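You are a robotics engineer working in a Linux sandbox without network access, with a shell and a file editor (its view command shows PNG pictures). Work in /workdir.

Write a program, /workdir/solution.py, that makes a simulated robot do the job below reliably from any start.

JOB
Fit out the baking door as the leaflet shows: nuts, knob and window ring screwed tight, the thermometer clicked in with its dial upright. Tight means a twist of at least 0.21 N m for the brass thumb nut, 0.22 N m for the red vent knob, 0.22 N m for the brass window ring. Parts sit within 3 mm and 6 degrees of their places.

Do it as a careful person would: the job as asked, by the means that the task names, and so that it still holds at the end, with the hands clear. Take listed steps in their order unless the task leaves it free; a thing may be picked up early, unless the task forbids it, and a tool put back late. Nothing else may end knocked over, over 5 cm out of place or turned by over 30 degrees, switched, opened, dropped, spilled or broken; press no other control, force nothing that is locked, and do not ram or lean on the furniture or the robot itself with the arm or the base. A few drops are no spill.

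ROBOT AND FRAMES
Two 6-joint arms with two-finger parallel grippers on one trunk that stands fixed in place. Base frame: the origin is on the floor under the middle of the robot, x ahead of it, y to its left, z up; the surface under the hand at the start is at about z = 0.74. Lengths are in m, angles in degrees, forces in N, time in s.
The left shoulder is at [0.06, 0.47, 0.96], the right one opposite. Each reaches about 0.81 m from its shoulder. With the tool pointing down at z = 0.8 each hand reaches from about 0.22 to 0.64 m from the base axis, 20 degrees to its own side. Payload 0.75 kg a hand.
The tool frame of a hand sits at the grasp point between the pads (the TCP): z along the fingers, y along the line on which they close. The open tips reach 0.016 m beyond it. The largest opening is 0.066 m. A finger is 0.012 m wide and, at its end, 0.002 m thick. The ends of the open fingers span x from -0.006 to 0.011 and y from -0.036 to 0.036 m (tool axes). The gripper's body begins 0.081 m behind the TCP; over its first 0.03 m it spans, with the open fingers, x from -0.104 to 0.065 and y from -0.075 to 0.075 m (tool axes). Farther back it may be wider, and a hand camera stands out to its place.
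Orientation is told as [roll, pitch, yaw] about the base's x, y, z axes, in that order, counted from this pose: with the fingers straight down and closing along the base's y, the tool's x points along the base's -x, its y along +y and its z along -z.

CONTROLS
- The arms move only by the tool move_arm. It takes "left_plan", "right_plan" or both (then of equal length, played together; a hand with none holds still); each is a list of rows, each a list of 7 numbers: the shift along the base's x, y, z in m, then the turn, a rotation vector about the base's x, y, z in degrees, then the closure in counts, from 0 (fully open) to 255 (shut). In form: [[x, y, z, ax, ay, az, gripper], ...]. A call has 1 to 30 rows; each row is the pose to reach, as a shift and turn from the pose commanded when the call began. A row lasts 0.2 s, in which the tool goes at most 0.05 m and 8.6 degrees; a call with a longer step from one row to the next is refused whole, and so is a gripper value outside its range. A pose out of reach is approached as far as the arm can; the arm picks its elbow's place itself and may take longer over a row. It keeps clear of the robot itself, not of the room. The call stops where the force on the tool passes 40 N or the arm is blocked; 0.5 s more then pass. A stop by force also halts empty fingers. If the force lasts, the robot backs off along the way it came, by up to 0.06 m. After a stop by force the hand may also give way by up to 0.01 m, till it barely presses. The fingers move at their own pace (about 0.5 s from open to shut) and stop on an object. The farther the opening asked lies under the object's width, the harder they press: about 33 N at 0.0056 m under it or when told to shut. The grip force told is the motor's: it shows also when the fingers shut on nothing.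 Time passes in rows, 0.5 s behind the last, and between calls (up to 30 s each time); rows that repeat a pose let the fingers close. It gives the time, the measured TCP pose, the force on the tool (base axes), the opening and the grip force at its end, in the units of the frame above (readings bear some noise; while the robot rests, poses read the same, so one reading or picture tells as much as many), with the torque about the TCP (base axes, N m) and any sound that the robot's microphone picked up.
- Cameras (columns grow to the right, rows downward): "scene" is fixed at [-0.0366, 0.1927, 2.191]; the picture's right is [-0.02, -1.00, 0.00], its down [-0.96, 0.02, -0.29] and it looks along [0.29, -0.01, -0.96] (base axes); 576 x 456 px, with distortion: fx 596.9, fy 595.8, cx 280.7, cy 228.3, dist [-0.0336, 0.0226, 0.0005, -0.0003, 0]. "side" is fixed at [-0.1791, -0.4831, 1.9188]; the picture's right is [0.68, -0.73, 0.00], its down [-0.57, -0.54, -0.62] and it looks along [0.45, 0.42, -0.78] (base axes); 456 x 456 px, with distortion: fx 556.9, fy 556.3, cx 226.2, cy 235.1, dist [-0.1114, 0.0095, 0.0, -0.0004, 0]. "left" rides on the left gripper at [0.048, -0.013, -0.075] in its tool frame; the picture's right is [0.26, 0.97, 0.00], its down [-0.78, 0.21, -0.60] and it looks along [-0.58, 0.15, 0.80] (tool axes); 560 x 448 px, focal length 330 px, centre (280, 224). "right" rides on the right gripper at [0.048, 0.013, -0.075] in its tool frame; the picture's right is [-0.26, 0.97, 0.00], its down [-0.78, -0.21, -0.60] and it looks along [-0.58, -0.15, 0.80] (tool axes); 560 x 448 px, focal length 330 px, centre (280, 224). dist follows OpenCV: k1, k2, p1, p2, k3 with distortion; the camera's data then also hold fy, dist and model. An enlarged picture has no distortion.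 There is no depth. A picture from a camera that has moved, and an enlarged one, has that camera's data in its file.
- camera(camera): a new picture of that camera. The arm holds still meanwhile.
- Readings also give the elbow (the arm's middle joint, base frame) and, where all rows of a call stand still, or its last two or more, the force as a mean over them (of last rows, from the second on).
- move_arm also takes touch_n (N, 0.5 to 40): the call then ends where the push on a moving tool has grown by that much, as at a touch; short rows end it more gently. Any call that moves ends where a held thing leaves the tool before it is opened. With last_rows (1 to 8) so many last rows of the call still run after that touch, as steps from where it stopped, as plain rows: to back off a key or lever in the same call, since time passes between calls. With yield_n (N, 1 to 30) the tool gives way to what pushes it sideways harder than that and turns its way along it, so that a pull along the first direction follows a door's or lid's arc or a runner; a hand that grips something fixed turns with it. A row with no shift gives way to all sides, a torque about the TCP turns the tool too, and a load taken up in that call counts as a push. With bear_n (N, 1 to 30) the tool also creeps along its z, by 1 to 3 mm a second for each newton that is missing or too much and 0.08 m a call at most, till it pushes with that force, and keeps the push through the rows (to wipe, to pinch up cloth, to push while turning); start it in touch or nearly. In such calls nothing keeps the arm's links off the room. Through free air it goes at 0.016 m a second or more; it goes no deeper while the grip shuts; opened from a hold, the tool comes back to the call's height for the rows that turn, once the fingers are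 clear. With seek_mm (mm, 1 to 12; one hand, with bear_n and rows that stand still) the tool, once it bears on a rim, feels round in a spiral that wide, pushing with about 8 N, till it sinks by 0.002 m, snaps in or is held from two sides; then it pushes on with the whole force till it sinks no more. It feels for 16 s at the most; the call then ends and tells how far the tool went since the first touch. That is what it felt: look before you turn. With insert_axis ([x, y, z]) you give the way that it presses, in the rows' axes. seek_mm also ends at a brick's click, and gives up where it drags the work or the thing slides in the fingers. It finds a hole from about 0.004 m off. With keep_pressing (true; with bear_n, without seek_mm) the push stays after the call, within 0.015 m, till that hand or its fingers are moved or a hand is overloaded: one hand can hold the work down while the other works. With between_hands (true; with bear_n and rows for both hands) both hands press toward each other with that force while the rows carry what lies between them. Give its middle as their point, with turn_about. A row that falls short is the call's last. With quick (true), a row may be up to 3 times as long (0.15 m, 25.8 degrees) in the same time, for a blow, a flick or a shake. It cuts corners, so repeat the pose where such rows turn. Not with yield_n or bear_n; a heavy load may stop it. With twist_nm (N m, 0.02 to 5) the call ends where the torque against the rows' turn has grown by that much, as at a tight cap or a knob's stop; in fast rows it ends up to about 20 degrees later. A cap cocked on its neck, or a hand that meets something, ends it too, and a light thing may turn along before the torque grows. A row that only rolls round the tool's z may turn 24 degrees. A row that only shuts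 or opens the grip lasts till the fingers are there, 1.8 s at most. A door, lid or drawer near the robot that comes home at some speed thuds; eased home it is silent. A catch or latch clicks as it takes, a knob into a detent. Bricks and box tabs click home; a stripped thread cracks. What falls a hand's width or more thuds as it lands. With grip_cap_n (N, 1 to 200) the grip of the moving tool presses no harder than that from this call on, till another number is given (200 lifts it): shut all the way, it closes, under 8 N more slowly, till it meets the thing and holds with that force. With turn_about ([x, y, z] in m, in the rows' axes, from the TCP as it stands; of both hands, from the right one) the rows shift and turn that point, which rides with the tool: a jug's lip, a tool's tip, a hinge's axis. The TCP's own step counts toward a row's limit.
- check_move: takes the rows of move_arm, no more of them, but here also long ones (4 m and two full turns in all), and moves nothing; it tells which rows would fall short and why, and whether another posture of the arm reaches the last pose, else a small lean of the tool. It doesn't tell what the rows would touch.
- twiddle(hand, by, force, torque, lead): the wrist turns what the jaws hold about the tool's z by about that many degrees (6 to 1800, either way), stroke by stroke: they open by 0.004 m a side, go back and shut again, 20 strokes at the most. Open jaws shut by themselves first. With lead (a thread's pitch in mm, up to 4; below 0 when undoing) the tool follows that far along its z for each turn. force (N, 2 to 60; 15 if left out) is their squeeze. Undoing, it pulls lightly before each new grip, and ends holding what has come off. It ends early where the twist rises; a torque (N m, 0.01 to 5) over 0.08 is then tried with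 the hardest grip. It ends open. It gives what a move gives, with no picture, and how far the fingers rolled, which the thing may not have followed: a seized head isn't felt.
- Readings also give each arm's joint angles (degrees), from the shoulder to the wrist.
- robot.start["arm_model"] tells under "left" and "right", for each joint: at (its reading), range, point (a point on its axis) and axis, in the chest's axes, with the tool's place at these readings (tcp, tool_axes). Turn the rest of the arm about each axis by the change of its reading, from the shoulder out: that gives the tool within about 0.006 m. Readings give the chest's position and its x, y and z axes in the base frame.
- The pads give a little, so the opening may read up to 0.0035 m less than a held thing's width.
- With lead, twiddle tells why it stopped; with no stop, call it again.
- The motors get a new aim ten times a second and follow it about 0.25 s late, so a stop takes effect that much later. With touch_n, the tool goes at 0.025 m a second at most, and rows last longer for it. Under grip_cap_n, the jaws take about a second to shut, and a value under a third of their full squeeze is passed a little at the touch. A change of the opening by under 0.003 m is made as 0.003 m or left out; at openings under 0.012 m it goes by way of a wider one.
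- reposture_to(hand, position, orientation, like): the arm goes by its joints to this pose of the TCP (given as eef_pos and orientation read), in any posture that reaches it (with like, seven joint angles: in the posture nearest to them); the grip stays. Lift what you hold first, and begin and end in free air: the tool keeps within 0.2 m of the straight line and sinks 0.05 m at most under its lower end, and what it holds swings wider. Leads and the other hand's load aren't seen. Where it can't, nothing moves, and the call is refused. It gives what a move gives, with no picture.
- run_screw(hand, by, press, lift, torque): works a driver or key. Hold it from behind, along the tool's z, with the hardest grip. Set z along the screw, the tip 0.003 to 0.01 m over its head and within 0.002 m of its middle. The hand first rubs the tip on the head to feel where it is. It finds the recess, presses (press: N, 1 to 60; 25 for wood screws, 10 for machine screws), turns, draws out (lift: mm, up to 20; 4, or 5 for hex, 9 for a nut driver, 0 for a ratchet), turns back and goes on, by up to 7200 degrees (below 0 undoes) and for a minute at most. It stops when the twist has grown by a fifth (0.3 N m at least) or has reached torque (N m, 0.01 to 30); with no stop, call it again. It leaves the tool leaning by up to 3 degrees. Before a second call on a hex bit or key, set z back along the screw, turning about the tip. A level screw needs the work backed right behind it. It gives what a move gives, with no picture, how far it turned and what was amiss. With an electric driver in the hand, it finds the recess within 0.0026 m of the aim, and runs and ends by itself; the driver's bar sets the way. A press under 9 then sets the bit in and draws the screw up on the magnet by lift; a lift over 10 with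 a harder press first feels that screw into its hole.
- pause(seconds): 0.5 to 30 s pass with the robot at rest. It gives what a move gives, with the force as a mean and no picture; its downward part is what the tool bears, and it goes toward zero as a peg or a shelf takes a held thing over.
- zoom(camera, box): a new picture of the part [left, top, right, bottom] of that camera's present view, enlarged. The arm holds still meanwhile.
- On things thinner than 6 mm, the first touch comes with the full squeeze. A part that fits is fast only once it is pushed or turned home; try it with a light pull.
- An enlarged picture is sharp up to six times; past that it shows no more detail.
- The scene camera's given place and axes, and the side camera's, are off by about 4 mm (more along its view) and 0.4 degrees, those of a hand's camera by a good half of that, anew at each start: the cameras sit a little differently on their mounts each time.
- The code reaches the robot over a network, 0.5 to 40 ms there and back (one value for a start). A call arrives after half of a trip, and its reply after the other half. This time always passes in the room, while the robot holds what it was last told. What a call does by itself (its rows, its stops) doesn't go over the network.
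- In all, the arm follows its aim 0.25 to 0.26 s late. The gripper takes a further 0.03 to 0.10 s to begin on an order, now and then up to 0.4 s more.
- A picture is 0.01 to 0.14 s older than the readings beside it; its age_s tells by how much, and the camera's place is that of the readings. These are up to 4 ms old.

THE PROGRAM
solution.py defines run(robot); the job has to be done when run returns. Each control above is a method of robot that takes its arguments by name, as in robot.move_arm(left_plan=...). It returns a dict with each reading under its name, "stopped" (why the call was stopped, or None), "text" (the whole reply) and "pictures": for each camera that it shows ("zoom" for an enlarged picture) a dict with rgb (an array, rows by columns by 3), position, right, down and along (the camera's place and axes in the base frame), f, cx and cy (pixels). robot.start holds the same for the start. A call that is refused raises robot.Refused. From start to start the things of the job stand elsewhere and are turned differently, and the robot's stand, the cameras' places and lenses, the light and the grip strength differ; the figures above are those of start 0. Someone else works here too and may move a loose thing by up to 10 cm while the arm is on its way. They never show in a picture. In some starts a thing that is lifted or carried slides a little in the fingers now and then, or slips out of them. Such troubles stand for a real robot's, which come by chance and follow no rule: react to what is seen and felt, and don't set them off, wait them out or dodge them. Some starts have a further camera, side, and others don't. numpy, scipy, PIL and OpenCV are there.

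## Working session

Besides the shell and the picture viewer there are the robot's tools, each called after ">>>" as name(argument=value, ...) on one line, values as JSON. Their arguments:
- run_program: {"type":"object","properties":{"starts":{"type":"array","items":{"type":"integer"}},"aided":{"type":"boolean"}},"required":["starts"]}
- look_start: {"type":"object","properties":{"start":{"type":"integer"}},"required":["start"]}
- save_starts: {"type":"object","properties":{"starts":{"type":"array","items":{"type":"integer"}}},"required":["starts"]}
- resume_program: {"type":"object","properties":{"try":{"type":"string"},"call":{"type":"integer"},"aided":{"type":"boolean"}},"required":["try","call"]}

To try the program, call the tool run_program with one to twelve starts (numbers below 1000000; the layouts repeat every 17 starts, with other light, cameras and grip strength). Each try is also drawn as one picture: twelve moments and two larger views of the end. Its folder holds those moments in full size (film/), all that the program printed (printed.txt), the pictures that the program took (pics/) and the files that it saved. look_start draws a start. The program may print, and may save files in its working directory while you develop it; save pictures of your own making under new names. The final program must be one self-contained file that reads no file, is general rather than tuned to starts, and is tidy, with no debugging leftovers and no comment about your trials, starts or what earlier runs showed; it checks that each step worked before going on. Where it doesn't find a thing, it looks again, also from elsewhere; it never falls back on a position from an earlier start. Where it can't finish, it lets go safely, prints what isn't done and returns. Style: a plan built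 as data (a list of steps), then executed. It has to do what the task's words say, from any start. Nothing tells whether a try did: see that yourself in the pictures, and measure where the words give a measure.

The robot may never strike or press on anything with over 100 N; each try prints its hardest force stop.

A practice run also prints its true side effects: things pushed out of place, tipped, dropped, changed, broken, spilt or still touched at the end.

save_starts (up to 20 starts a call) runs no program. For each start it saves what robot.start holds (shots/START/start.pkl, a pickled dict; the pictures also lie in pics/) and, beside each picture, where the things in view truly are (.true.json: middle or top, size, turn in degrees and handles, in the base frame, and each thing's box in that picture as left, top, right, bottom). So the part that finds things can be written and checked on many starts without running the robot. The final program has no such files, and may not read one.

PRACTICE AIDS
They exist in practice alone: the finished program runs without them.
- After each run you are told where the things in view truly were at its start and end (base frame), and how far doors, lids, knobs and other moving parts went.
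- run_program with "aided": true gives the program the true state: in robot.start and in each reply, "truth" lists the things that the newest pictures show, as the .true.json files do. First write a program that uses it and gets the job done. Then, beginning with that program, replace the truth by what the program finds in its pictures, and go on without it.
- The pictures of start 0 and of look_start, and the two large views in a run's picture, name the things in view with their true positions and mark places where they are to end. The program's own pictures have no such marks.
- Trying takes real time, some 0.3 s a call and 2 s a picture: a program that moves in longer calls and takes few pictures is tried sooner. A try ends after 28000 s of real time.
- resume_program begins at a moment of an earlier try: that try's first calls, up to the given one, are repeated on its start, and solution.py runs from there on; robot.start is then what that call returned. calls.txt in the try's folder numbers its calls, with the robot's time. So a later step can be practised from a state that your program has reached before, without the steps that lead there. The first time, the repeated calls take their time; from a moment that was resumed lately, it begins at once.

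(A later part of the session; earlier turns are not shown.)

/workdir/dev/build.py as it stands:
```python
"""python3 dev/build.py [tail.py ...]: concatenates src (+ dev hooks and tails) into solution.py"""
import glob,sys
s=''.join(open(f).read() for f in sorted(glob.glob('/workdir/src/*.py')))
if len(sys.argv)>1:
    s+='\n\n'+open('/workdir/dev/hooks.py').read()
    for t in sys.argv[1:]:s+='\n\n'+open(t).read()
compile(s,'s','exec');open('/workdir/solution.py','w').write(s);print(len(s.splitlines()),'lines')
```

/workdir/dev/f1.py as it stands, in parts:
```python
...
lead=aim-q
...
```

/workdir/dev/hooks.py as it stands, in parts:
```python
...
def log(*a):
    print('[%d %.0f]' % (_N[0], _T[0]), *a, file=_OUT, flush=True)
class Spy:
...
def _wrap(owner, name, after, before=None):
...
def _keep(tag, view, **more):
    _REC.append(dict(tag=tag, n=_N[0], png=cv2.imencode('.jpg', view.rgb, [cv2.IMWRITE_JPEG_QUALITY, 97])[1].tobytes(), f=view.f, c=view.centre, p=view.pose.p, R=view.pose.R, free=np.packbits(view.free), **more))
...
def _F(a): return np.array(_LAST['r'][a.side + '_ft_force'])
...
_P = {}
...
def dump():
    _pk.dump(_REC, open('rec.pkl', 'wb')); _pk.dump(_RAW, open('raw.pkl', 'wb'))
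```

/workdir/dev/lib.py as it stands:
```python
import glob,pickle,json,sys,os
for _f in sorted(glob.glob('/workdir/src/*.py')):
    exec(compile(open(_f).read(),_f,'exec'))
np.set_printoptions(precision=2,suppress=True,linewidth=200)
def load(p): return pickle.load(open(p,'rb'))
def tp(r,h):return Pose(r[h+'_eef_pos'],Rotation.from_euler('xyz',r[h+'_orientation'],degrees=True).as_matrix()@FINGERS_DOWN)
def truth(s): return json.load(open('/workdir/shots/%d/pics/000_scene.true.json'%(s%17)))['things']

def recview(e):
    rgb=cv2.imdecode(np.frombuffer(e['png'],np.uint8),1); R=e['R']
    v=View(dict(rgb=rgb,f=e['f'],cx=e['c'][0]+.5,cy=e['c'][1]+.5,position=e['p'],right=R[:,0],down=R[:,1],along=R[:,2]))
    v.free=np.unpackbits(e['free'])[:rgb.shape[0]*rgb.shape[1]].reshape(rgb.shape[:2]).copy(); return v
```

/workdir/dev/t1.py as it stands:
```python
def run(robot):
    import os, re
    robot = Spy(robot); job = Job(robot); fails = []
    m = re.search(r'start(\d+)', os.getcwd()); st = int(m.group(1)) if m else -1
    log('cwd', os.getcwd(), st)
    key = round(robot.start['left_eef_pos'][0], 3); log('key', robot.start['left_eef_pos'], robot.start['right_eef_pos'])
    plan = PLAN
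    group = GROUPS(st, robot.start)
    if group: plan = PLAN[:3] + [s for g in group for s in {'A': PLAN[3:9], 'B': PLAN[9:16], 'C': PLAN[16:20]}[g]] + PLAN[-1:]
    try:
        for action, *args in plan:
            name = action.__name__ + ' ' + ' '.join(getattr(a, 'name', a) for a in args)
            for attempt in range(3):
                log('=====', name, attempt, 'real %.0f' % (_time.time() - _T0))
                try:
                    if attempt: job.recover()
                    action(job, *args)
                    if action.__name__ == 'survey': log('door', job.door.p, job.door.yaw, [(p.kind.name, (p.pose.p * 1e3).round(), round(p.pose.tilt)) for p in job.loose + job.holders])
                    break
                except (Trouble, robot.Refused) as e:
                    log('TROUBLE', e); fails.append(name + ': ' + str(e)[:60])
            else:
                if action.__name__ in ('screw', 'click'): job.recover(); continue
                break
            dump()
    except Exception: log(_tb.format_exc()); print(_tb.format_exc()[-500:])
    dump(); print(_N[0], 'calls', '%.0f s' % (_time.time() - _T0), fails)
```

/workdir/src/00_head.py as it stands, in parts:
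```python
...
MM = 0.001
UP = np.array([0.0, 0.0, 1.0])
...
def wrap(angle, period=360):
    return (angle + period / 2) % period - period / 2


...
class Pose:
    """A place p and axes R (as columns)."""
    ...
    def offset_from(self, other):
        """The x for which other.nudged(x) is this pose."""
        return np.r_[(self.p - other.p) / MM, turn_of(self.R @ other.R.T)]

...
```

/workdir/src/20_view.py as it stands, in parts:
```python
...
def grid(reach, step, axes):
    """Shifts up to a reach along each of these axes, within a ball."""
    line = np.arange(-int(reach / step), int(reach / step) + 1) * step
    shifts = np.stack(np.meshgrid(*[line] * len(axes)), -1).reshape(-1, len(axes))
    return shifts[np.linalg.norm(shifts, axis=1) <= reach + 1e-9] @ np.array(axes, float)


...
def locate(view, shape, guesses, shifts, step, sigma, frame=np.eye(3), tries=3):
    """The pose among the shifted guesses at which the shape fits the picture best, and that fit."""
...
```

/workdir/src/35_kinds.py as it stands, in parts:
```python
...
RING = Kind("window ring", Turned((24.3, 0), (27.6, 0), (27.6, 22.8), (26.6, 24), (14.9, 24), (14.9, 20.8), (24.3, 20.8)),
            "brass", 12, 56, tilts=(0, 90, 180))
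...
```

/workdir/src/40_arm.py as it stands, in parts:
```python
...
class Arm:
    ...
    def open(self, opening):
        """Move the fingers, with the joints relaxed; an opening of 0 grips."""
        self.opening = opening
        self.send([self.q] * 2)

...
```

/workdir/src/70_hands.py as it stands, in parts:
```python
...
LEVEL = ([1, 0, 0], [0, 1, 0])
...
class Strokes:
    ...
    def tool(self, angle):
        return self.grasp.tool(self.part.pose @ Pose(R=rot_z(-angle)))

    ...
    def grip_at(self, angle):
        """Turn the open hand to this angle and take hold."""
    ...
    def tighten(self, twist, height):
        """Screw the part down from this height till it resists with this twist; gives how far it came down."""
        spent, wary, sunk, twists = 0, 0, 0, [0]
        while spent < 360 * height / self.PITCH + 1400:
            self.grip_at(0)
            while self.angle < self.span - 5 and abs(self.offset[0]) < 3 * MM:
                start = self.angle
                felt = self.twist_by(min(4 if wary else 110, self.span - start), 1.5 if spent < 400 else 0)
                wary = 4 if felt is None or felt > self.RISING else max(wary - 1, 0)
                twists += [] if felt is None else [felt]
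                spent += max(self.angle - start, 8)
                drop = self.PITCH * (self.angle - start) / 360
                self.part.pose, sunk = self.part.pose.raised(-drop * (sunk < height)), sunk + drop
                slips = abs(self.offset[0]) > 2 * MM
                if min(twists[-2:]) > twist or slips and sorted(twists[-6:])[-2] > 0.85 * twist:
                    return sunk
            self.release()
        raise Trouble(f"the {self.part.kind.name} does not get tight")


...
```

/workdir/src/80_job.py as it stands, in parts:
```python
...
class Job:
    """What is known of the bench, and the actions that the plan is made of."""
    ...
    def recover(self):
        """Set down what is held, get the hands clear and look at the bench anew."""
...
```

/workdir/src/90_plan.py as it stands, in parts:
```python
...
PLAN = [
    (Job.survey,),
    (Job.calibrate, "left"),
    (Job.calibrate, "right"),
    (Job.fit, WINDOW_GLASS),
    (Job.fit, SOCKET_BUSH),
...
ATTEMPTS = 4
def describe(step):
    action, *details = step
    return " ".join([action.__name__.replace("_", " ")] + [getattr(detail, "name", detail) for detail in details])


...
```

```bash
cd /workdir && cat src/30_shapes.py; ls runs | head -80 | tr '\n' ' '
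```

```text
# ---------------------------------------------------------------------------------- the things' shapes

TABLE = 0.740


def ring_of(radius, height, count=16):
    angles = np.arange(count) * 2 * np.pi / count
    return np.c_[radius * np.cos(angles), radius * np.sin(angles), np.full(count, height)]


def rectangle(x0, x1, y0, y1, z):
    return np.array([(x, y, z) for x, y in ((x0, y0), (x1, y0), (x1, y1), (x0, y1))], float) * MM


class Shape:
    """A solid that stands on its own z = 0; hulls are convex bodies that together make it up."""
    hidden = -1.0

    def sunk(self, depth):
        """The solid as it shows when it stands this deep in a socket."""
        shown = copy(self)
        shown.hidden = depth - 0.1 * MM
        return shown

    def visible(self, outline, eye):
        """The part of the outline that the solid itself does not hide from the eye."""
        outline = outline.only(outline.points[:, 2] > self.hidden)
        toward = eye - outline.points
        toward /= np.linalg.norm(toward, axis=1, keepdims=True)
        steps = MM * np.r_[0.8, 1.3, np.arange(2, 60, 2)]
        return outline.only(~self.contains(outline.points[:, None] + steps[:, None] * toward[:, None]).any(1))


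class Turned(Shape):
    """A round part, given by its profile (radius, height in mm) from under it round to its top."""

    def __init__(self, *profile, holes=()):
        self.profile = np.array(profile, float) * MM
        self.holes = [np.array(hole) * MM for hole in holes]
        self.radius, self.height = self.profile.max(0)
        self.section = np.zeros((360, 240), np.uint8)
        cv2.fillPoly(self.section, [np.round(self.profile / MM * 5 + [0, 5]).astype(np.int32)], 1)
        self.section = cv2.erode(self.section, np.ones((3, 3), np.uint8))
        self.walls = [(a, b) for a, b in zip(self.profile, self.profile[1:]) if b[1] > a[1]]
        self.hulls = [np.vstack([ring_of(*a), ring_of(*b)]) for a, b in self.walls]

    def contains(self, points):
        column = np.minimum(np.hypot(points[..., 0], points[..., 1]) / MM * 5 + 0.5, 239).astype(int)
        return self.section[np.clip(points[..., 2] / MM * 5 + 5.5, 0, 359).astype(int), column] > 0

    def outline(self, eye):
        outline = Outline()
        for radius, height in self.profile[self.profile[:, 0] > MM]:
            outline += Outline.circle(height * UP, radius, int(14 + 1.6 * radius / MM))
        for x, y, z, radius in self.holes:
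            outline += Outline.circle([x, y, z], radius, 20)
        for (r0, z0), (r1, z1) in self.walls:
            cosine = (r0 + (r1 - r0) * (eye[2] - z0) / (z1 - z0)) / max(norm(eye[:2]), 1e-6)
            if z1 - z0 > 3 * MM and abs(cosine) < 0.95:
                for side in (-1, 1):
                    out = rot_z(heading(eye) + side * np.degrees(np.arccos(cosine)))[:, 0]
                    outline += Outline.line(r0 * out + z0 * UP, r1 * out + z1 * UP, int(2 + 0.4 * (z1 - z0) / MM))
        return self.visible(outline, eye)


class Block(Shape):
    """A box of this size (mm), long along its x, with upright holes (x, radius) through it."""

    def __init__(self, size, holes=()):
        self.size = np.array(size) * MM
        self.holes = [np.array(hole) * MM for hole in holes]
        self.radius, self.height = norm(self.size[:2]) / 2, self.size[2]
        x, y, z = size[0] / 2, size[1] / 2, size[2]
        self.hulls = [np.vstack([rectangle(-x, x, -y, y, 0), rectangle(-x, x, -y, y, z)])]

    def contains(self, points):
        return (np.abs(points - self.height / 2 * UP) < self.size / 2 - 0.2 * MM).all(-1)

    def outline(self, eye):
        corners, outline = self.hulls[0], Outline()
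        for k in range(4):
            for a, b in ((k, (k + 1) % 4), (k + 4, (k + 1) % 4 + 4), (k, k + 4)):
                length = norm(corners[a] - corners[b]) / MM
                outline += Outline.line(corners[a], corners[b], int(2 * np.sqrt(length)))
        for x, radius in self.holes:
            for z in (0, self.height):
                outline += Outline.circle([x, 0, z], radius, 16)
        return self.visible(outline, eye)


class Door:
    """The door, in its own frame: origin under its middle on the table, x toward the arch."""
    TOP = 32 * MM
    WINDOW = np.array([80, -65, 44]) * MM
    SOCKET = np.array([80, 65, 36]) * MM
    STUDS = np.array([[-15, 75, 32], [-15, -75, 32]]) * MM
    VENT = np.array([-100, 0, 32]) * MM
    NECK_TOP, STUD_TOP, VENT_TOP = 47.8 * MM, 102.8 * MM, 79 * MM
    ARCH = np.radians(np.arange(0, 181, 18))
    RIVETS = MM * np.array([(x, side * y, 32.5) for x, y in ((-146, 90), (-146, 171), (-70, 171)) for side in (1, -1)]
                           + [(5 + 141 * np.sin(a), 171 * np.cos(a), 32.5) for a in ARCH])

    def __init__(self):
        angles = np.radians(np.arange(0, 181, 4.5))
        arch = np.c_[4.5 + 155.4 * np.sin(angles), -185 * np.cos(angles), np.full(len(angles), 32)]
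        self.rim = MM * np.vstack([arch, [(-160, 185, 32), (-160, -185, 32)]])
        self.outline = Outline()
        for a, b in zip(self.rim, np.roll(self.rim, -1, 0)):
            self.outline += Outline.line(a, b, int(1 + norm(b - a) / 0.015))
        for rivet in self.RIVETS:
            self.outline += Outline.circle(rivet, 3.45 * MM, 10, 1, 0.6)
        for angle in range(0, 360, 90):
            self.outline += Outline.circle(self.VENT + rot_z(angle) @ [28 * MM, 0, 0.3 * MM], 9.2 * MM, 14, -1)
        self.outline += Outline.circle(self.WINDOW + 3.6 * MM * UP, 23.05 * MM, 32, 1)
        self.outline += Outline.circle(self.WINDOW, 14.2 * MM, 20, -1)
        self.outline += Outline.circle(self.SOCKET + 0.2 * MM * UP, 15.1 * MM, 28, 1)
        posts = [(*stud[:2], 4 * MM, self.STUD_TOP) for stud in self.STUDS]
        posts += [(*self.VENT[:2], 4 * MM, self.VENT_TOP)]
        for x, y, _, top in posts:
            self.outline += Outline.circle([x, y, top - 0.3 * MM], 2.95 * MM, 10)
        posts += [(*self.WINDOW[:2], 23 * MM, self.NECK_TOP), (*self.SOCKET[:2], 15 * MM, self.SOCKET[2])]
        self.hulls = [self.rim] + [np.vstack([ring_of(radius, self.TOP), ring_of(radius, top)]) + [x, y, 0]
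                                   for x, y, radius, top in posts]

    def level(self, door, place):
        """The height of what lies under this place: the door's face or the table."""
        inside = cv2.pointPolygonTest(np.float32(self.rim[:, :2]), tuple(door.local(place)[:2]), False) > 0
        return TABLE + self.TOP * inside


DOOR = Door()


class Hand:
    """The gripper in its tool frame."""
    FINGER = np.vstack([rectangle(-2, 8.3, -0.3, 2.7, 16.6), rectangle(-30, 24, 7.7, 36, -62)])
    CARRIAGE = np.vstack([rectangle(-31, 32, 8, 40, -50), rectangle(-31, 32, 8, 40, -81)])
    BODY = [np.vstack([rectangle(*span, near), rectangle(*span, far)]) for span, near, far in (
        ((-38, 38, -75, 75), -81, -115), ((-104, -38, -24, 24), -81, -125),
        ((30, 66, -30, 30), -69, -115), ((-45, 45, -40, 40), -115, -235))]
    EDGES = (((-1.63, -0.2, 16.57), (-18.47, 4.49, -30), 14), ((8.02, -0.2, 16.5), (-1.63, -0.2, 16.57), 5),
             ((14.42, 15.91, -15), (8.02, 2.51, 16.5), 14))

    @staticmethod
    def both(points, width):
        """The points of one finger, for the two fingers at this opening."""
        return [(points + [0, width / 2, 0]) * [1, side, 1] for side in (-1, 1)]

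    @classmethod
    def jaws(cls, width):
        return cls.both(cls.FINGER, width) + cls.both(cls.CARRIAGE, width)

    @classmethod
    def outline(cls, width):
        outline = Outline()
        for a, b, count in cls.EDGES:
            for start, end in cls.both(np.array([a, b]) * MM, width):
                outline += Outline.line(start + 0.12 * (end - start), end - 0.12 * (end - start), count)
        return outline
002_start0 003_start11 004_start0 004_start12 004_start2 004_start7 005_start1 005_start2 005_start5 006_start1 006_start7 007_start3 007_start5 008_start1 008_start11 008_start12 008_start13 008_start2 008_start3 009_start5 011_start1 011_start11 011_start3 011_start7 012_start11 012_start14 012_start15 012_start16 012_start3 012_start7 013_start1 013_start15 013_start2 013_start3 013_start5 013_start7 014_start2 
```

```bash
cd /workdir && python3 - <<'E'
import re
p='src/70_hands.py';s=open(p).read()
s=s.replace("spent, wary, sunk, twists = 0, 0, 0, [0]\n        while spent < 360 * height / self.PITCH + 1400:\n            self.grip_at(0)\n","spent, wary, sunk, twists = 0, 0, 0, [0, 0]\n        while spent < 360 * height / self.PITCH + 1500:\n            self.grip_at(0)\n            spent += 10\n")
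open(p,'w').write(s)
p='dev/hooks.py';s=open(p).read()
s=re.sub(r"_wrap\(Arm, 'shut'.*\n","_wrap(Arm, 'open', lambda r, self, o: log('  open %.0f' % (o * 1e3), 'w %.1f' % (self.width * 1e3), _LAST['r'][self.side + '_grip_force'], 'went', self.tool.offset_from(_P['t'])), _b)\n",s)
s=re.sub(r"_wrap\(Strokes, 'turn_to'.*\n","""_wrap(Strokes, 'twist_by', lambda r, s, turn, n=0: log('  twist_by %.0f' % turn, n, 'at %.1f' % s.angle, 'twist', r if r is None else round(r, 3), 'raw %.2f' % s.arm.twist, 'lead %.2f' % s.arm.lead[5], 'off', s.offset * 1e3, 'F', _F(s.arm), 'w %.1f' % (s.arm.width * 1e3), 'z %.1f' % (s.part.pose.p[2] * 1e3)))
_wrap(Strokes, 'grip_at', lambda r, s, a: log('  grip_at %.0f' % a, 'off', s.offset * 1e3, s.tool(a).offset_from(s.arm.tool)[3:]))
_wrap(Strokes, 'turn', None, lambda s, t: log('  turn %.1f' % t))
_wrap(Strokes, 'tighten', lambda r, s, *a: log('tightened %.1f' % (r * 1e3), a))
_wrap(Job, 'search', None, lambda s, k: log('search', k.name))
_wrap(globals(), 'close_up', lambda r, *a: _keep('close_up', r))
_nh = needle_heading
def needle_heading(view, pose):
    _keep('needle', view, pp=pose.p, pR=pose.R); return _nh(view, pose)
""",s)
open(p,'w').write(s)
open('dev/t1.py','w').write('''def run(robot):
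    robot = Spy(robot); job = Job(robot); fails = []
    try:
        for step in PLAN:
            action, *args = step; name = describe(step)
            for attempt in range(ATTEMPTS):
                log('=====', name, attempt, 'real %.0f' % (_time.time() - _T0))
                try:
                    if attempt: job.recover()
                    action(job, *args)
                    if action.__name__ == 'survey': log('door', job.door.p, job.door.yaw, [(p.kind.name, (p.pose.p * 1e3).round(), round(p.pose.tilt)) for p in job.loose + job.holders])
                    break
                except (Trouble, robot.Refused) as e:
                    log('TROUBLE', e, [f.name for f in _tb.extract_tb(e.__traceback__) if f.name != 'g'][1:]); fails.append(name + ': ' + str(e)[:50])
                    if attempt == 1 and action.__name__ == 'screw': job.recover(); break
            else:
                if action.__name__ in ('screw', 'click', 'turn_upright'): job.recover(); continue
                break
            dump()
    except Exception: log(_tb.format_exc()); print(_tb.format_exc()[-500:])
    dump(); print(_N[0], 'calls', '%.0f s' % (_time.time() - _T0), fails)
''')
E
python3 dev/build.py dev/t1.py && OMP_NUM_THREADS=1 timeout 300 python3 dev/fake.py 3 | tail -c 600; echo; tail -5 /tmp/dev.txt | cut -c1-250; cat dev/f1.py dev/f2.py dev/f3.py
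```

```text
2051 lines
ft 5;left 19;left 30;left 5;right 29;right 7;right 22;right 29;right 28;right 30;right 20;right 19;right 29;right 20;right 21;right 18;left 2;left 3;right 6;right 3;right 1;left 2;left 3;right 2;right 3;left 4;right 30;right 29;right 7;right 22;right 29;right 28;right 30;right 20;right 19;right 29;right 20;right 21;right 18;left 2;left 3;right 6;right 3;right 1;105 calls 35 s ['calibrate right: the right camera could not make out the door', 'calibrate right: the right arm is held up', 'calibrate right: the right camera could not make out the door', 'calibrate right: the right arm is held up']

[99 0] ===== calibrate right 3 real 35
[100 0]   open 66 w 66.0 0.0 went [ 0.21  1.    7.68  1.36 -0.29 -0.  ]
[101 0]   glide l z 1056.7 miss [  0.1    0.46 -16.33  -2.48   0.52  -0.01] w 66.0
[103 0]   open 66 w 66.0 0.0 went [ 0.63  0.77 10.16  1.25 -1.01 -0.  ]
[105 0] TROUBLE the right arm is held up ['recover', 'let_go', 'glide', 'drive']
exec(open('/workdir/dev/lib.py').read())
rows=[]
for s in (3,7,16,11,14,15):
    for d in load(f'/workdir/runs/012_start{s}/D.pkl'):
        rows.append((s,)+d[1:])
print(len(rows))
S=np.array([r[0] for r in rows]); side=np.array([r[1] for r in rows]); aim=np.array([r[2] for r in rows]); q=np.array([r[3] for r in rows]); run=np.array([r[4] for r in rows]); goal=np.array([r[7] for r in rows])
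lead=aim-q
up,fo=np.sin(np.radians(q[:,1]+11.3)),np.sin(np.radians(q[:,1]+q[:,2]))
pitch,roll,fore=np.radians(q[:,4]),np.radians(q[:,3]),np.radians(q[:,1]+q[:,2])
hand=np.sin(pitch)*np.cos(fore)+np.cos(pitch)*np.cos(roll)*np.sin(fore)
hroll=-np.sin(roll)*np.sin(pitch)*np.sin(fore)
one=np.ones(len(q))
for j in range(6):
    m=np.abs(run[:,j])>1.5; sg=np.sign(run[:,j])
    G={0:[one],1:[one,up,fo,hand],2:[one,fo,hand],3:[one,hroll],4:[one,hand],5:[one]}[j]
    X=np.column_stack(G+[sg*g for g in G])[m]; y=lead[m,j]
    c=np.linalg.lstsq(X,y,rcond=None)[0]; r=y-X@c
    print(j,m.sum(),'sag',c[:len(G)],'band',c[len(G):],'rms %.2f'%r.std(),'cur miss rms %.2f'%np.sqrt(np.mean((goal-q)[m,j]**2)))
    for s in (3,7,16,11,14,15):
        k=(S==s)[m]; print('    ',s,'mean %.2f band %.2f rms %.2f'%(r[k].mean(),(r*sg[m])[k].mean(),r[k].std()),k.sum(),end=';')
    print()
exec(open('/workdir/dev/lib.py').read())
def replay(run):
    aim={}
    for n,name,k,r,t in load(f'/workdir/runs/{run}/raw.pkl'):
        if name=='reposture_to': aim[k['hand']]=Pose(k['position'],Rotation.from_euler('xyz',k['orientation'],degrees=True).as_matrix()@FINGERS_DOWN); continue
        for h in ('left','right'):
            P=k.get(h+'_plan')
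            if P is None: continue
            aim[h]=tp(r,h) if r['stopped'] else aim[h].nudged(np.r_[np.array(P[-1][:3])*1e3,P[-1][3:6]])
            ch=Chain(np.array([.06,.47 if h=='left' else -.47,.96])); q=ch.joints(tp(r,h)); a=ch.joints(aim[h])
            if q is None or a is None: continue
            J=np.array([np.r_[(ch.links(q+.01*e)[1]-ch.links(q)[1]),np.radians(turn_of(ch.tool(q+.01*e).R@ch.tool(q).R.T))]/np.radians(.01) for e in np.eye(6)])
            Jt=np.array([np.r_[(ch.tool(q+.01*e).p-ch.tool(q).p),np.radians(turn_of(ch.tool(q+.01*e).R@ch.tool(q).R.T))]/np.radians(.01) for e in np.eye(6)])
            W=np.r_[r[h+'_ft_force'],r[h+'_torque']]
            yield n,h,q,a-q-Arm.sag(q),-J@W,-Jt@W,W,r
if __name__=='__main__':
  for run,ns in (('013_start3',range(563,569)),('013_start3',range(604,610)),('013_start5',range(914,919)),('013_start7',range(327,331))):
    for n,h,q,l,t,tt,W,r in replay(run):
        if n in ns: print(n,q.round(),'lead',l,'tau',t,'W',W[:3])
exec(open('/workdir/dev/lib.py').read())
import re
ims=[]
for run in ('013_start5','013_start3'):
    T={int(m[0]):float(m[1]) for m in re.findall(r'\[(\d+) \d+\] locate sight_seated thermometer.*\]\), (-?[\d.]+), ',open(f'runs/{run}/dev.txt').read())}
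    for e in load(f'runs/{run}/rec.pkl'):
        if e['tag']!='thermometer' or e.get('how')!='sight_seated': continue
        v=recview(e); c=e['gp']+.065*UP; N=151; cell=.2*MM
        g=np.mgrid[-N:N+1,-N:N+1]; pts=c+np.stack([g[1],g[0],0*g[0]],-1)*cell
        im=v.colours(v.project(pts)); grey=im.max(2)*0+im[...,1]
        dark=np.clip(1-grey/cv2.morphologyEx(grey,cv2.MORPH_CLOSE,np.ones((11,11))),0,1).astype(np.float32)
        red=np.log(2*(im[...,0]+2)/(im[...,1]+im[...,2]+4)); red=(red-np.median(red[100:200,100:200])>.3)&(np.hypot(*g)*cell<.025)
        n,lab,st,ce=cv2.connectedComponentsWithStats(red.astype(np.uint8)); k=1+st[1:,4].argmax(); P=np.argwhere(lab==k)[:,::-1]-N
        al=np.linalg.eigh(np.cov(P.T))[1][:,1]; nd=heading(al*np.sign(al@P.mean(0)))
        sc=[]
        for a in nd-121.5+np.arange(-15,15.1,.5):
            t=np.zeros((251,251),np.uint8)
            for j in range(26):
                d=rot_z(a-135+10.8*j)[:2,0]
                cv2.line(t,np.int32(8*(125+d*(18.5 if j%5==0 else 20.5)*5)),np.int32(8*(125+d*22.6*5)),255,2,cv2.LINE_AA,3)
            sc.append((cv2.matchTemplate(dark,t.astype(np.float32),cv2.TM_CCOEFF_NORMED).max(),a))
        s,a=max(sc)
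        print(run,e['n'],'needle-true %.1f ticks-true %.1f needle-ticks %.1f score %.2f next %.2f'%((nd-T[e['n']])%360,(a-T[e['n']])%360,nd-a,s,max(x for x,b in sc if abs(b-a)>5)),st[k,4])
        M=cv2.getRotationMatrix2D((N,N),a+90,1); ims.append(cv2.warpAffine(im,M,(2*N+1,2*N+1))[:,::-1].astype(np.uint8))
cv2.imwrite('/tmp/m1.png',np.vstack([np.hstack(ims[1:5]),np.hstack(ims[8:12])])[...,::-1])
```

```bash
cd /workdir && export OMP_NUM_THREADS=1 && cat > dev/f4.py <<'E'
exec(open('/workdir/dev/lib.py').read())
import re,time
for run in ('013_start5','013_start3'):
    T={int(m[0]):float(m[1]) for m in re.findall(r'\[(\d+) \d+\] locate sight_seated thermometer.*\]\), (-?[\d.]+), ',open(f'runs/{run}/dev.txt').read())}
    for e in load(f'runs/{run}/rec.pkl'):
        if e.get('how')!='sight_seated': continue
        v=recview(e)
        if e['tag']=='thermometer':
            h=needle_heading(v,Pose(e['gp'],e['gR'])); print(run,e['n'],None if h is None else round(wrap(h-121.5-T[e['n']]),1))
        if e['tag']=='window ring':
            shifts = np.vstack([grid(2.1 * MM, 0.7 * MM, LEVEL) + rise * MM * UP for rise in np.arange(-7, 7.1, 0.5)])
            g=Pose(e['gp'],e['gR']); t=time.time()
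            pose,m=locate(v,RING.shape,[g],shifts,.8*MM,[0.5, 0.5, 3, 0.5, 0.5, 3]); print(run,e['n'],'ring',pose.offset_from(g),'z %.1f'%(pose.p[2]*1e3-776),m.share,m.count,round(time.time()-t,2))
E
python3 dev/f4.py; grep "sight_seated window ring" runs/013_start[35]/dev.txt | cut -c1-230
```

```text
013_start5 156 ring [ 0.01 -0.51 -2.42 -0.06 -0.05  0.  ] z 7.0 0.7733333333333333 116 0.15
013_start5 164 ring [-0.78  0.17  0.22 -0.12 -0.09 -0.  ] z 7.3 0.7248908296943232 166 0.14
013_start5 195 ring [-0.56  1.03 -1.51 -0.25 -0.03 -0.  ] z 5.7 0.7368421052631579 154 0.15
013_start5 223 ring [-0.61  1.63 -1.15 -0.23  0.   -0.  ] z 4.0 0.7596153846153846 158 0.15
013_start5 255 ring [-0.6   1.61 -0.83 -0.17 -0.02 -0.  ] z 2.5 0.7799043062200957 163 0.14
013_start5 295 ring [-1.23  2.    0.61 -0.33  0.    0.  ] z 2.6 0.7990654205607477 171 0.12
013_start5 332 ring [-1.54  2.46  0.21 -0.57  0.02  0.  ] z 2.2 0.821256038647343 170 0.1
013_start5 368 ring [-1.18  2.44  0.45 -0.49  0.03 -0.  ] z 2.4 0.748792270531401 155 0.11
013_start5 401 ring [-1.6   2.19  0.06 -0.73 -0.01 -0.01] z 2.0 0.7263681592039801 146 0.12
013_start5 436 ring [-1.52  1.44 -0.47 -0.02 -0.    0.  ] z 1.5 0.4326923076923077 90 0.12
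013_start5 467 ring [-1.58  1.47 -0.52  0.01  0.05 -0.02] z 1.5 0.36231884057971014 75 0.12
013_start5 502 ring [-1.51  2.27  0.01 -0.71 -0.03 -0.01] z 2.0 0.8048780487804879 165 0.12
013_start5 531 ring [-1.84  1.17 -1.2  -0.11 -0.06  0.03] z 0.8 0.5173913043478261 119 0.12
013_start5 551 ring [-0.91 -0.01  0.17 -0.12 -0.16 -0.  ] z 2.1 0.7379912663755459 169 0.12
013_start5 604 ring [-1.85  1.41  0.07 -0.14 -0.16 -0.  ] z 2.1 0.77 154 0.11
013_start5 662 ring [-1.97  1.83 -0.58 -0.39 -0.48 -0.  ] z 1.5 0.7281553398058253 150 0.11
013_start5 717 ring [-1.89  1.92 -0.6  -0.42 -0.51 -0.  ] z 1.5 0.7378640776699029 152 0.12
013_start5 772 ring [-2.17  2.12  2.02 -0.28 -0.44 -0.01] z 4.1 0.7554585152838428 173 0.1
013_start5 828 89.7
013_start5 834 89.5
013_start5 854 89.5
013_start5 867 89.5
013_start5 877 90.0
013_start5 897 89.8
013_start5 909 89.7
013_start3 192 ring [ 0.2  -0.95  1.82 -0.15  0.01  0.  ] z 6.7 0.7567567567567568 140 0.13
013_start3 200 ring [-0.72  0.01  0.26 -0.05 -0.04  0.  ] z 6.8 0.7763157894736842 177 0.11
013_start3 225 ring [-0.49  1.02 -1.45 -0.12 -0.04 -0.  ] z 5.3 0.7211538461538461 150 0.09
013_start3 254 ring [-0.11  0.72 -1.57  0.01 -0.05 -0.  ] z 3.6 0.7259615384615384 151 0.08
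013_start3 283 ring [-0.33  0.96 -1.27 -0.1  -0.02 -0.  ] z 2.4 0.7 147 0.09
013_start3 309 ring [-0.35  0.99 -0.85 -0.13 -0.01 -0.  ] z 1.5 0.6985645933014354 146 0.1
013_start3 340 ring [-0.27  1.08  0.15 -0.12 -0.04 -0.  ] z 1.5 0.7211538461538461 150 0.1
013_start3 381 ring [-0.48  1.11  0.14 -0.15 -0.02 -0.  ] z 1.5 0.7198067632850241 149 0.09
013_start3 419 ring [-0.26  1.09  0.39 -0.15 -0.05 -0.  ] z 1.7 0.6941747572815534 143 0.1
013_start3 445 ring [-0.72  1.35  1.06  0.05  0.01 -0.  ] z 2.6 0.7455357142857143 167 0.1
013_start3 519 89.4
013_start3 525 90.0
013_start3 542 90.0
013_start3 553 90.2
013_start3 562 89.7
013_start3 586 90.1
013_start3 600 89.6
013_start3 628 90.3
013_start3 642 90.0
runs/013_start3/dev.txt:[192 384] locate sight_seated window ring share 0.78 n 144 sc 0.44 d [ 0.21 -0.72  1.63  0.01  0.01 -0.  ] tilt 0.0 T [(array([ 80., -65.,  53.]), -55.0, 0)]
runs/013_start3/dev.txt:[200 405] locate sight_seated window ring share 0.79 n 181 sc 0.44 d [-0.71  0.02  0.24 -0.04 -0.05  0.  ] tilt 0.1 T [(array([ 80., -65.,  53.]), -55.0, 0)]
runs/013_start3/dev.txt:[225 452] locate sight_seated window ring share 0.74 n 153 sc 0.55 d [-0.4   0.89 -1.55 -0.24 -0.14 -0.  ] tilt 0.3 T [(array([ 80., -65.,  52.]), 19.0, 0)]
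runs/013_start3/dev.txt:[254 509] locate sight_seated window ring share 0.73 n 152 sc 0.49 d [-0.1   0.73 -1.56  0.01 -0.05 -0.  ] tilt 0.0 T [(array([ 80., -65.,  51.]), 81.0, 0)]
runs/013_start3/dev.txt:[283 559] locate sight_seated window ring share 0.72 n 151 sc 0.53 d [-0.26  0.86 -1.34 -0.2  -0.09 -0.  ] tilt 0.2 T [(array([ 80., -65.,  49.]), 154.0, 0)]
runs/013_start3/dev.txt:[309 604] locate sight_seated window ring share 0.73 n 152 sc 0.55 d [-0.27  0.84 -0.94 -0.27 -0.1  -0.  ] tilt 0.3 T [(array([ 80., -65.,  49.]), -62.0, 0)]
runs/013_start3/dev.txt:[340 660] locate sight_seated window ring share 0.75 n 157 sc 0.58 d [-0.19  0.87  0.01 -0.32 -0.11 -0.01] tilt 0.3 T [(array([ 80., -65.,  49.]), -64.0, 0)]
runs/013_start3/dev.txt:[381 732] locate sight_seated window ring share 0.71 n 147 sc 0.57 d [-0.35  0.84 -0.06 -0.39 -0.12 -0.  ] tilt 0.4 T [(array([ 80., -65.,  49.]), -64.0, 0)]
runs/013_start3/dev.txt:[419 797] locate sight_seated window ring share 0.68 n 141 sc 0.51 d [-0.24  0.88  0.24 -0.32 -0.05 -0.  ] tilt 0.3 T [(array([ 80., -65.,  49.]), -65.0, 0)]
runs/013_start3/dev.txt:[445 841] locate sight_seated window ring share 0.76 n 171 sc 0.60 d [-0.39  0.96  0.47 -0.36 -0.3  -0.01] tilt 0.5 T [(array([ 80., -65.,  49.]), -65.0, 0)]
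runs/013_start5/dev.txt:[156 298] locate sight_seated window ring share 0.80 n 120 sc 0.48 d [ 0.01 -0.58 -2.36 -0.1  -0.06  0.  ] tilt 0.1 T [(array([ 80., -65.,  53.]), 168.0, 0)]
runs/013_start5/dev.txt:[164 320] locate sight_seated window ring share 0.72 n 165 sc 0.42 d [-0.76  0.15  0.21 -0.15 -0.12  0.  ] tilt 0.2 T [(array([ 80., -65.,  53.]), 168.0, 0)]
runs/013_start5/dev.txt:[195 376] locate sight_seated window ring share 0.74 n 156 sc 0.60 d [-0.64  0.34 -2.07 -0.77 -0.02 -0.  ] tilt 0.8 T [(array([ 80., -65.,  52.]), 177.0, 0)]
runs/013_start5/dev.txt:[223 432] locate sight_seated window ring share 0.62 n 129 sc 0.53 d [-0.44  0.87 -1.81 -0.6   0.21 -0.01] tilt 0.6 T [(array([ 80., -65.,  50.]), 144.0, 0)]
runs/013_start5/dev.txt:[255 491] locate sight_seated window ring share 0.65 n 138 sc 0.53 d [-0.44  0.96 -1.39 -0.66 -0.02 -0.  ] tilt 0.7 T [(array([ 80., -65.,  49.]), 162.0, 0)]
runs/013_start5/dev.txt:[295 564] locate sight_seated window ring share 0.36 n 78 sc 0.67 d [-1.11  0.13 -0.8   0.07 -0.   -0.02] tilt 0.1 T [(array([ 81., -65.,  48.]), 153.0, 0)]
runs/013_start5/dev.txt:[332 632] locate sight_seated window ring share 0.29 n 60 sc 0.63 d [-0.94 -0.03 -1.82  0.01  0.02  0.  ] tilt 0.0 T [(array([ 81., -65.,  48.]), 152.0, 0)]
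runs/013_start5/dev.txt:[368 698] locate sight_seated window ring share 0.34 n 70 sc 0.58 d [-0.98  0.04 -1.34 -0.12 -0.05  0.01] tilt 0.1 T [(array([ 80., -65.,  48.]), 152.0, 0)]
runs/013_start5/dev.txt:[401 759] locate sight_seated window ring share 0.26 n 52 sc 0.62 d [-0.79  0.01 -1.63  0.03  0.04  0.  ] tilt 0.0 T [(array([ 80., -64.,  48.]), 151.0, 0)]
runs/013_start5/dev.txt:[436 822] locate sight_seated window ring share 0.28 n 58 sc 0.62 d [-0.94  0.03 -1.76 -0.05  0.01  0.01] tilt 0.1 T [(array([ 80., -64.,  48.]), 150.0, 0)]
runs/013_start5/dev.txt:[467 878] locate sight_seated window ring share 0.24 n 49 sc 0.60 d [-0.82 -0.01 -2.01  0.01  0.02 -0.  ] tilt 0.0 T [(array([ 80., -64.,  48.]), 150.0, 0)]
runs/013_start5/dev.txt:[502 941] locate sight_seated window ring share 0.26 n 54 sc 0.61 d [-0.89 -0.02 -1.87 -0.01  0.01  0.  ] tilt 0.0 T [(array([ 80., -64.,  48.]), 149.0, 0)]
runs/013_start5/dev.txt:[531 992] locate sight_seated window ring share 0.27 n 61 sc 0.65 d [-0.6   0.06 -3.51 -0.03  0.02 -0.  ] tilt 0.0 T [(array([ 80., -65.,  48.]), 149.0, 0)]
runs/013_start5/dev.txt:[551 1023] locate sight_seated window ring share 0.74 n 170 sc 0.40 d [-0.84  0.02  0.1  -0.09 -0.23 -0.01] tilt 0.2 T [(array([ 80., -65.,  48.]), 149.0, 0)]
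runs/013_start5/dev.txt:[604 1109] locate sight_seated window ring share 0.36 n 75 sc 0.64 d [-0.92 -0.04 -1.25 -0.03 -0.33 -0.04] tilt 0.3 T [(array([ 80., -65.,  48.]), 149.0, 0)]
runs/013_start5/dev.txt:[662 1202] locate sight_seated window ring share 0.39 n 82 sc 0.65 d [-0.47  0.31 -2.11 -0.04  0.08 -0.01] tilt 0.1 T [(array([ 80., -65.,  48.]), 148.0, 0)]
runs/013_start5/dev.txt:[717 1291] locate sight_seated window ring share 0.41 n 85 sc 0.66 d [-0.1   0.67 -2.22 -0.12 -0.06  0.  ] tilt 0.1 T [(array([ 80., -64.,  48.]), 147.0, 0)]
runs/013_start5/dev.txt:[772 1377] locate sight_seated window ring share 0.47 n 108 sc 0.61 d [-0.26  0.87 -0.91 -0.23 -0.31 -0.  ] tilt 0.4 T [(array([ 80., -64.,  48.]), 147.0, 0)]
```

```bash
cd /workdir && python3 dev/build.py dev/t1.py
```

```text
2051 lines
```

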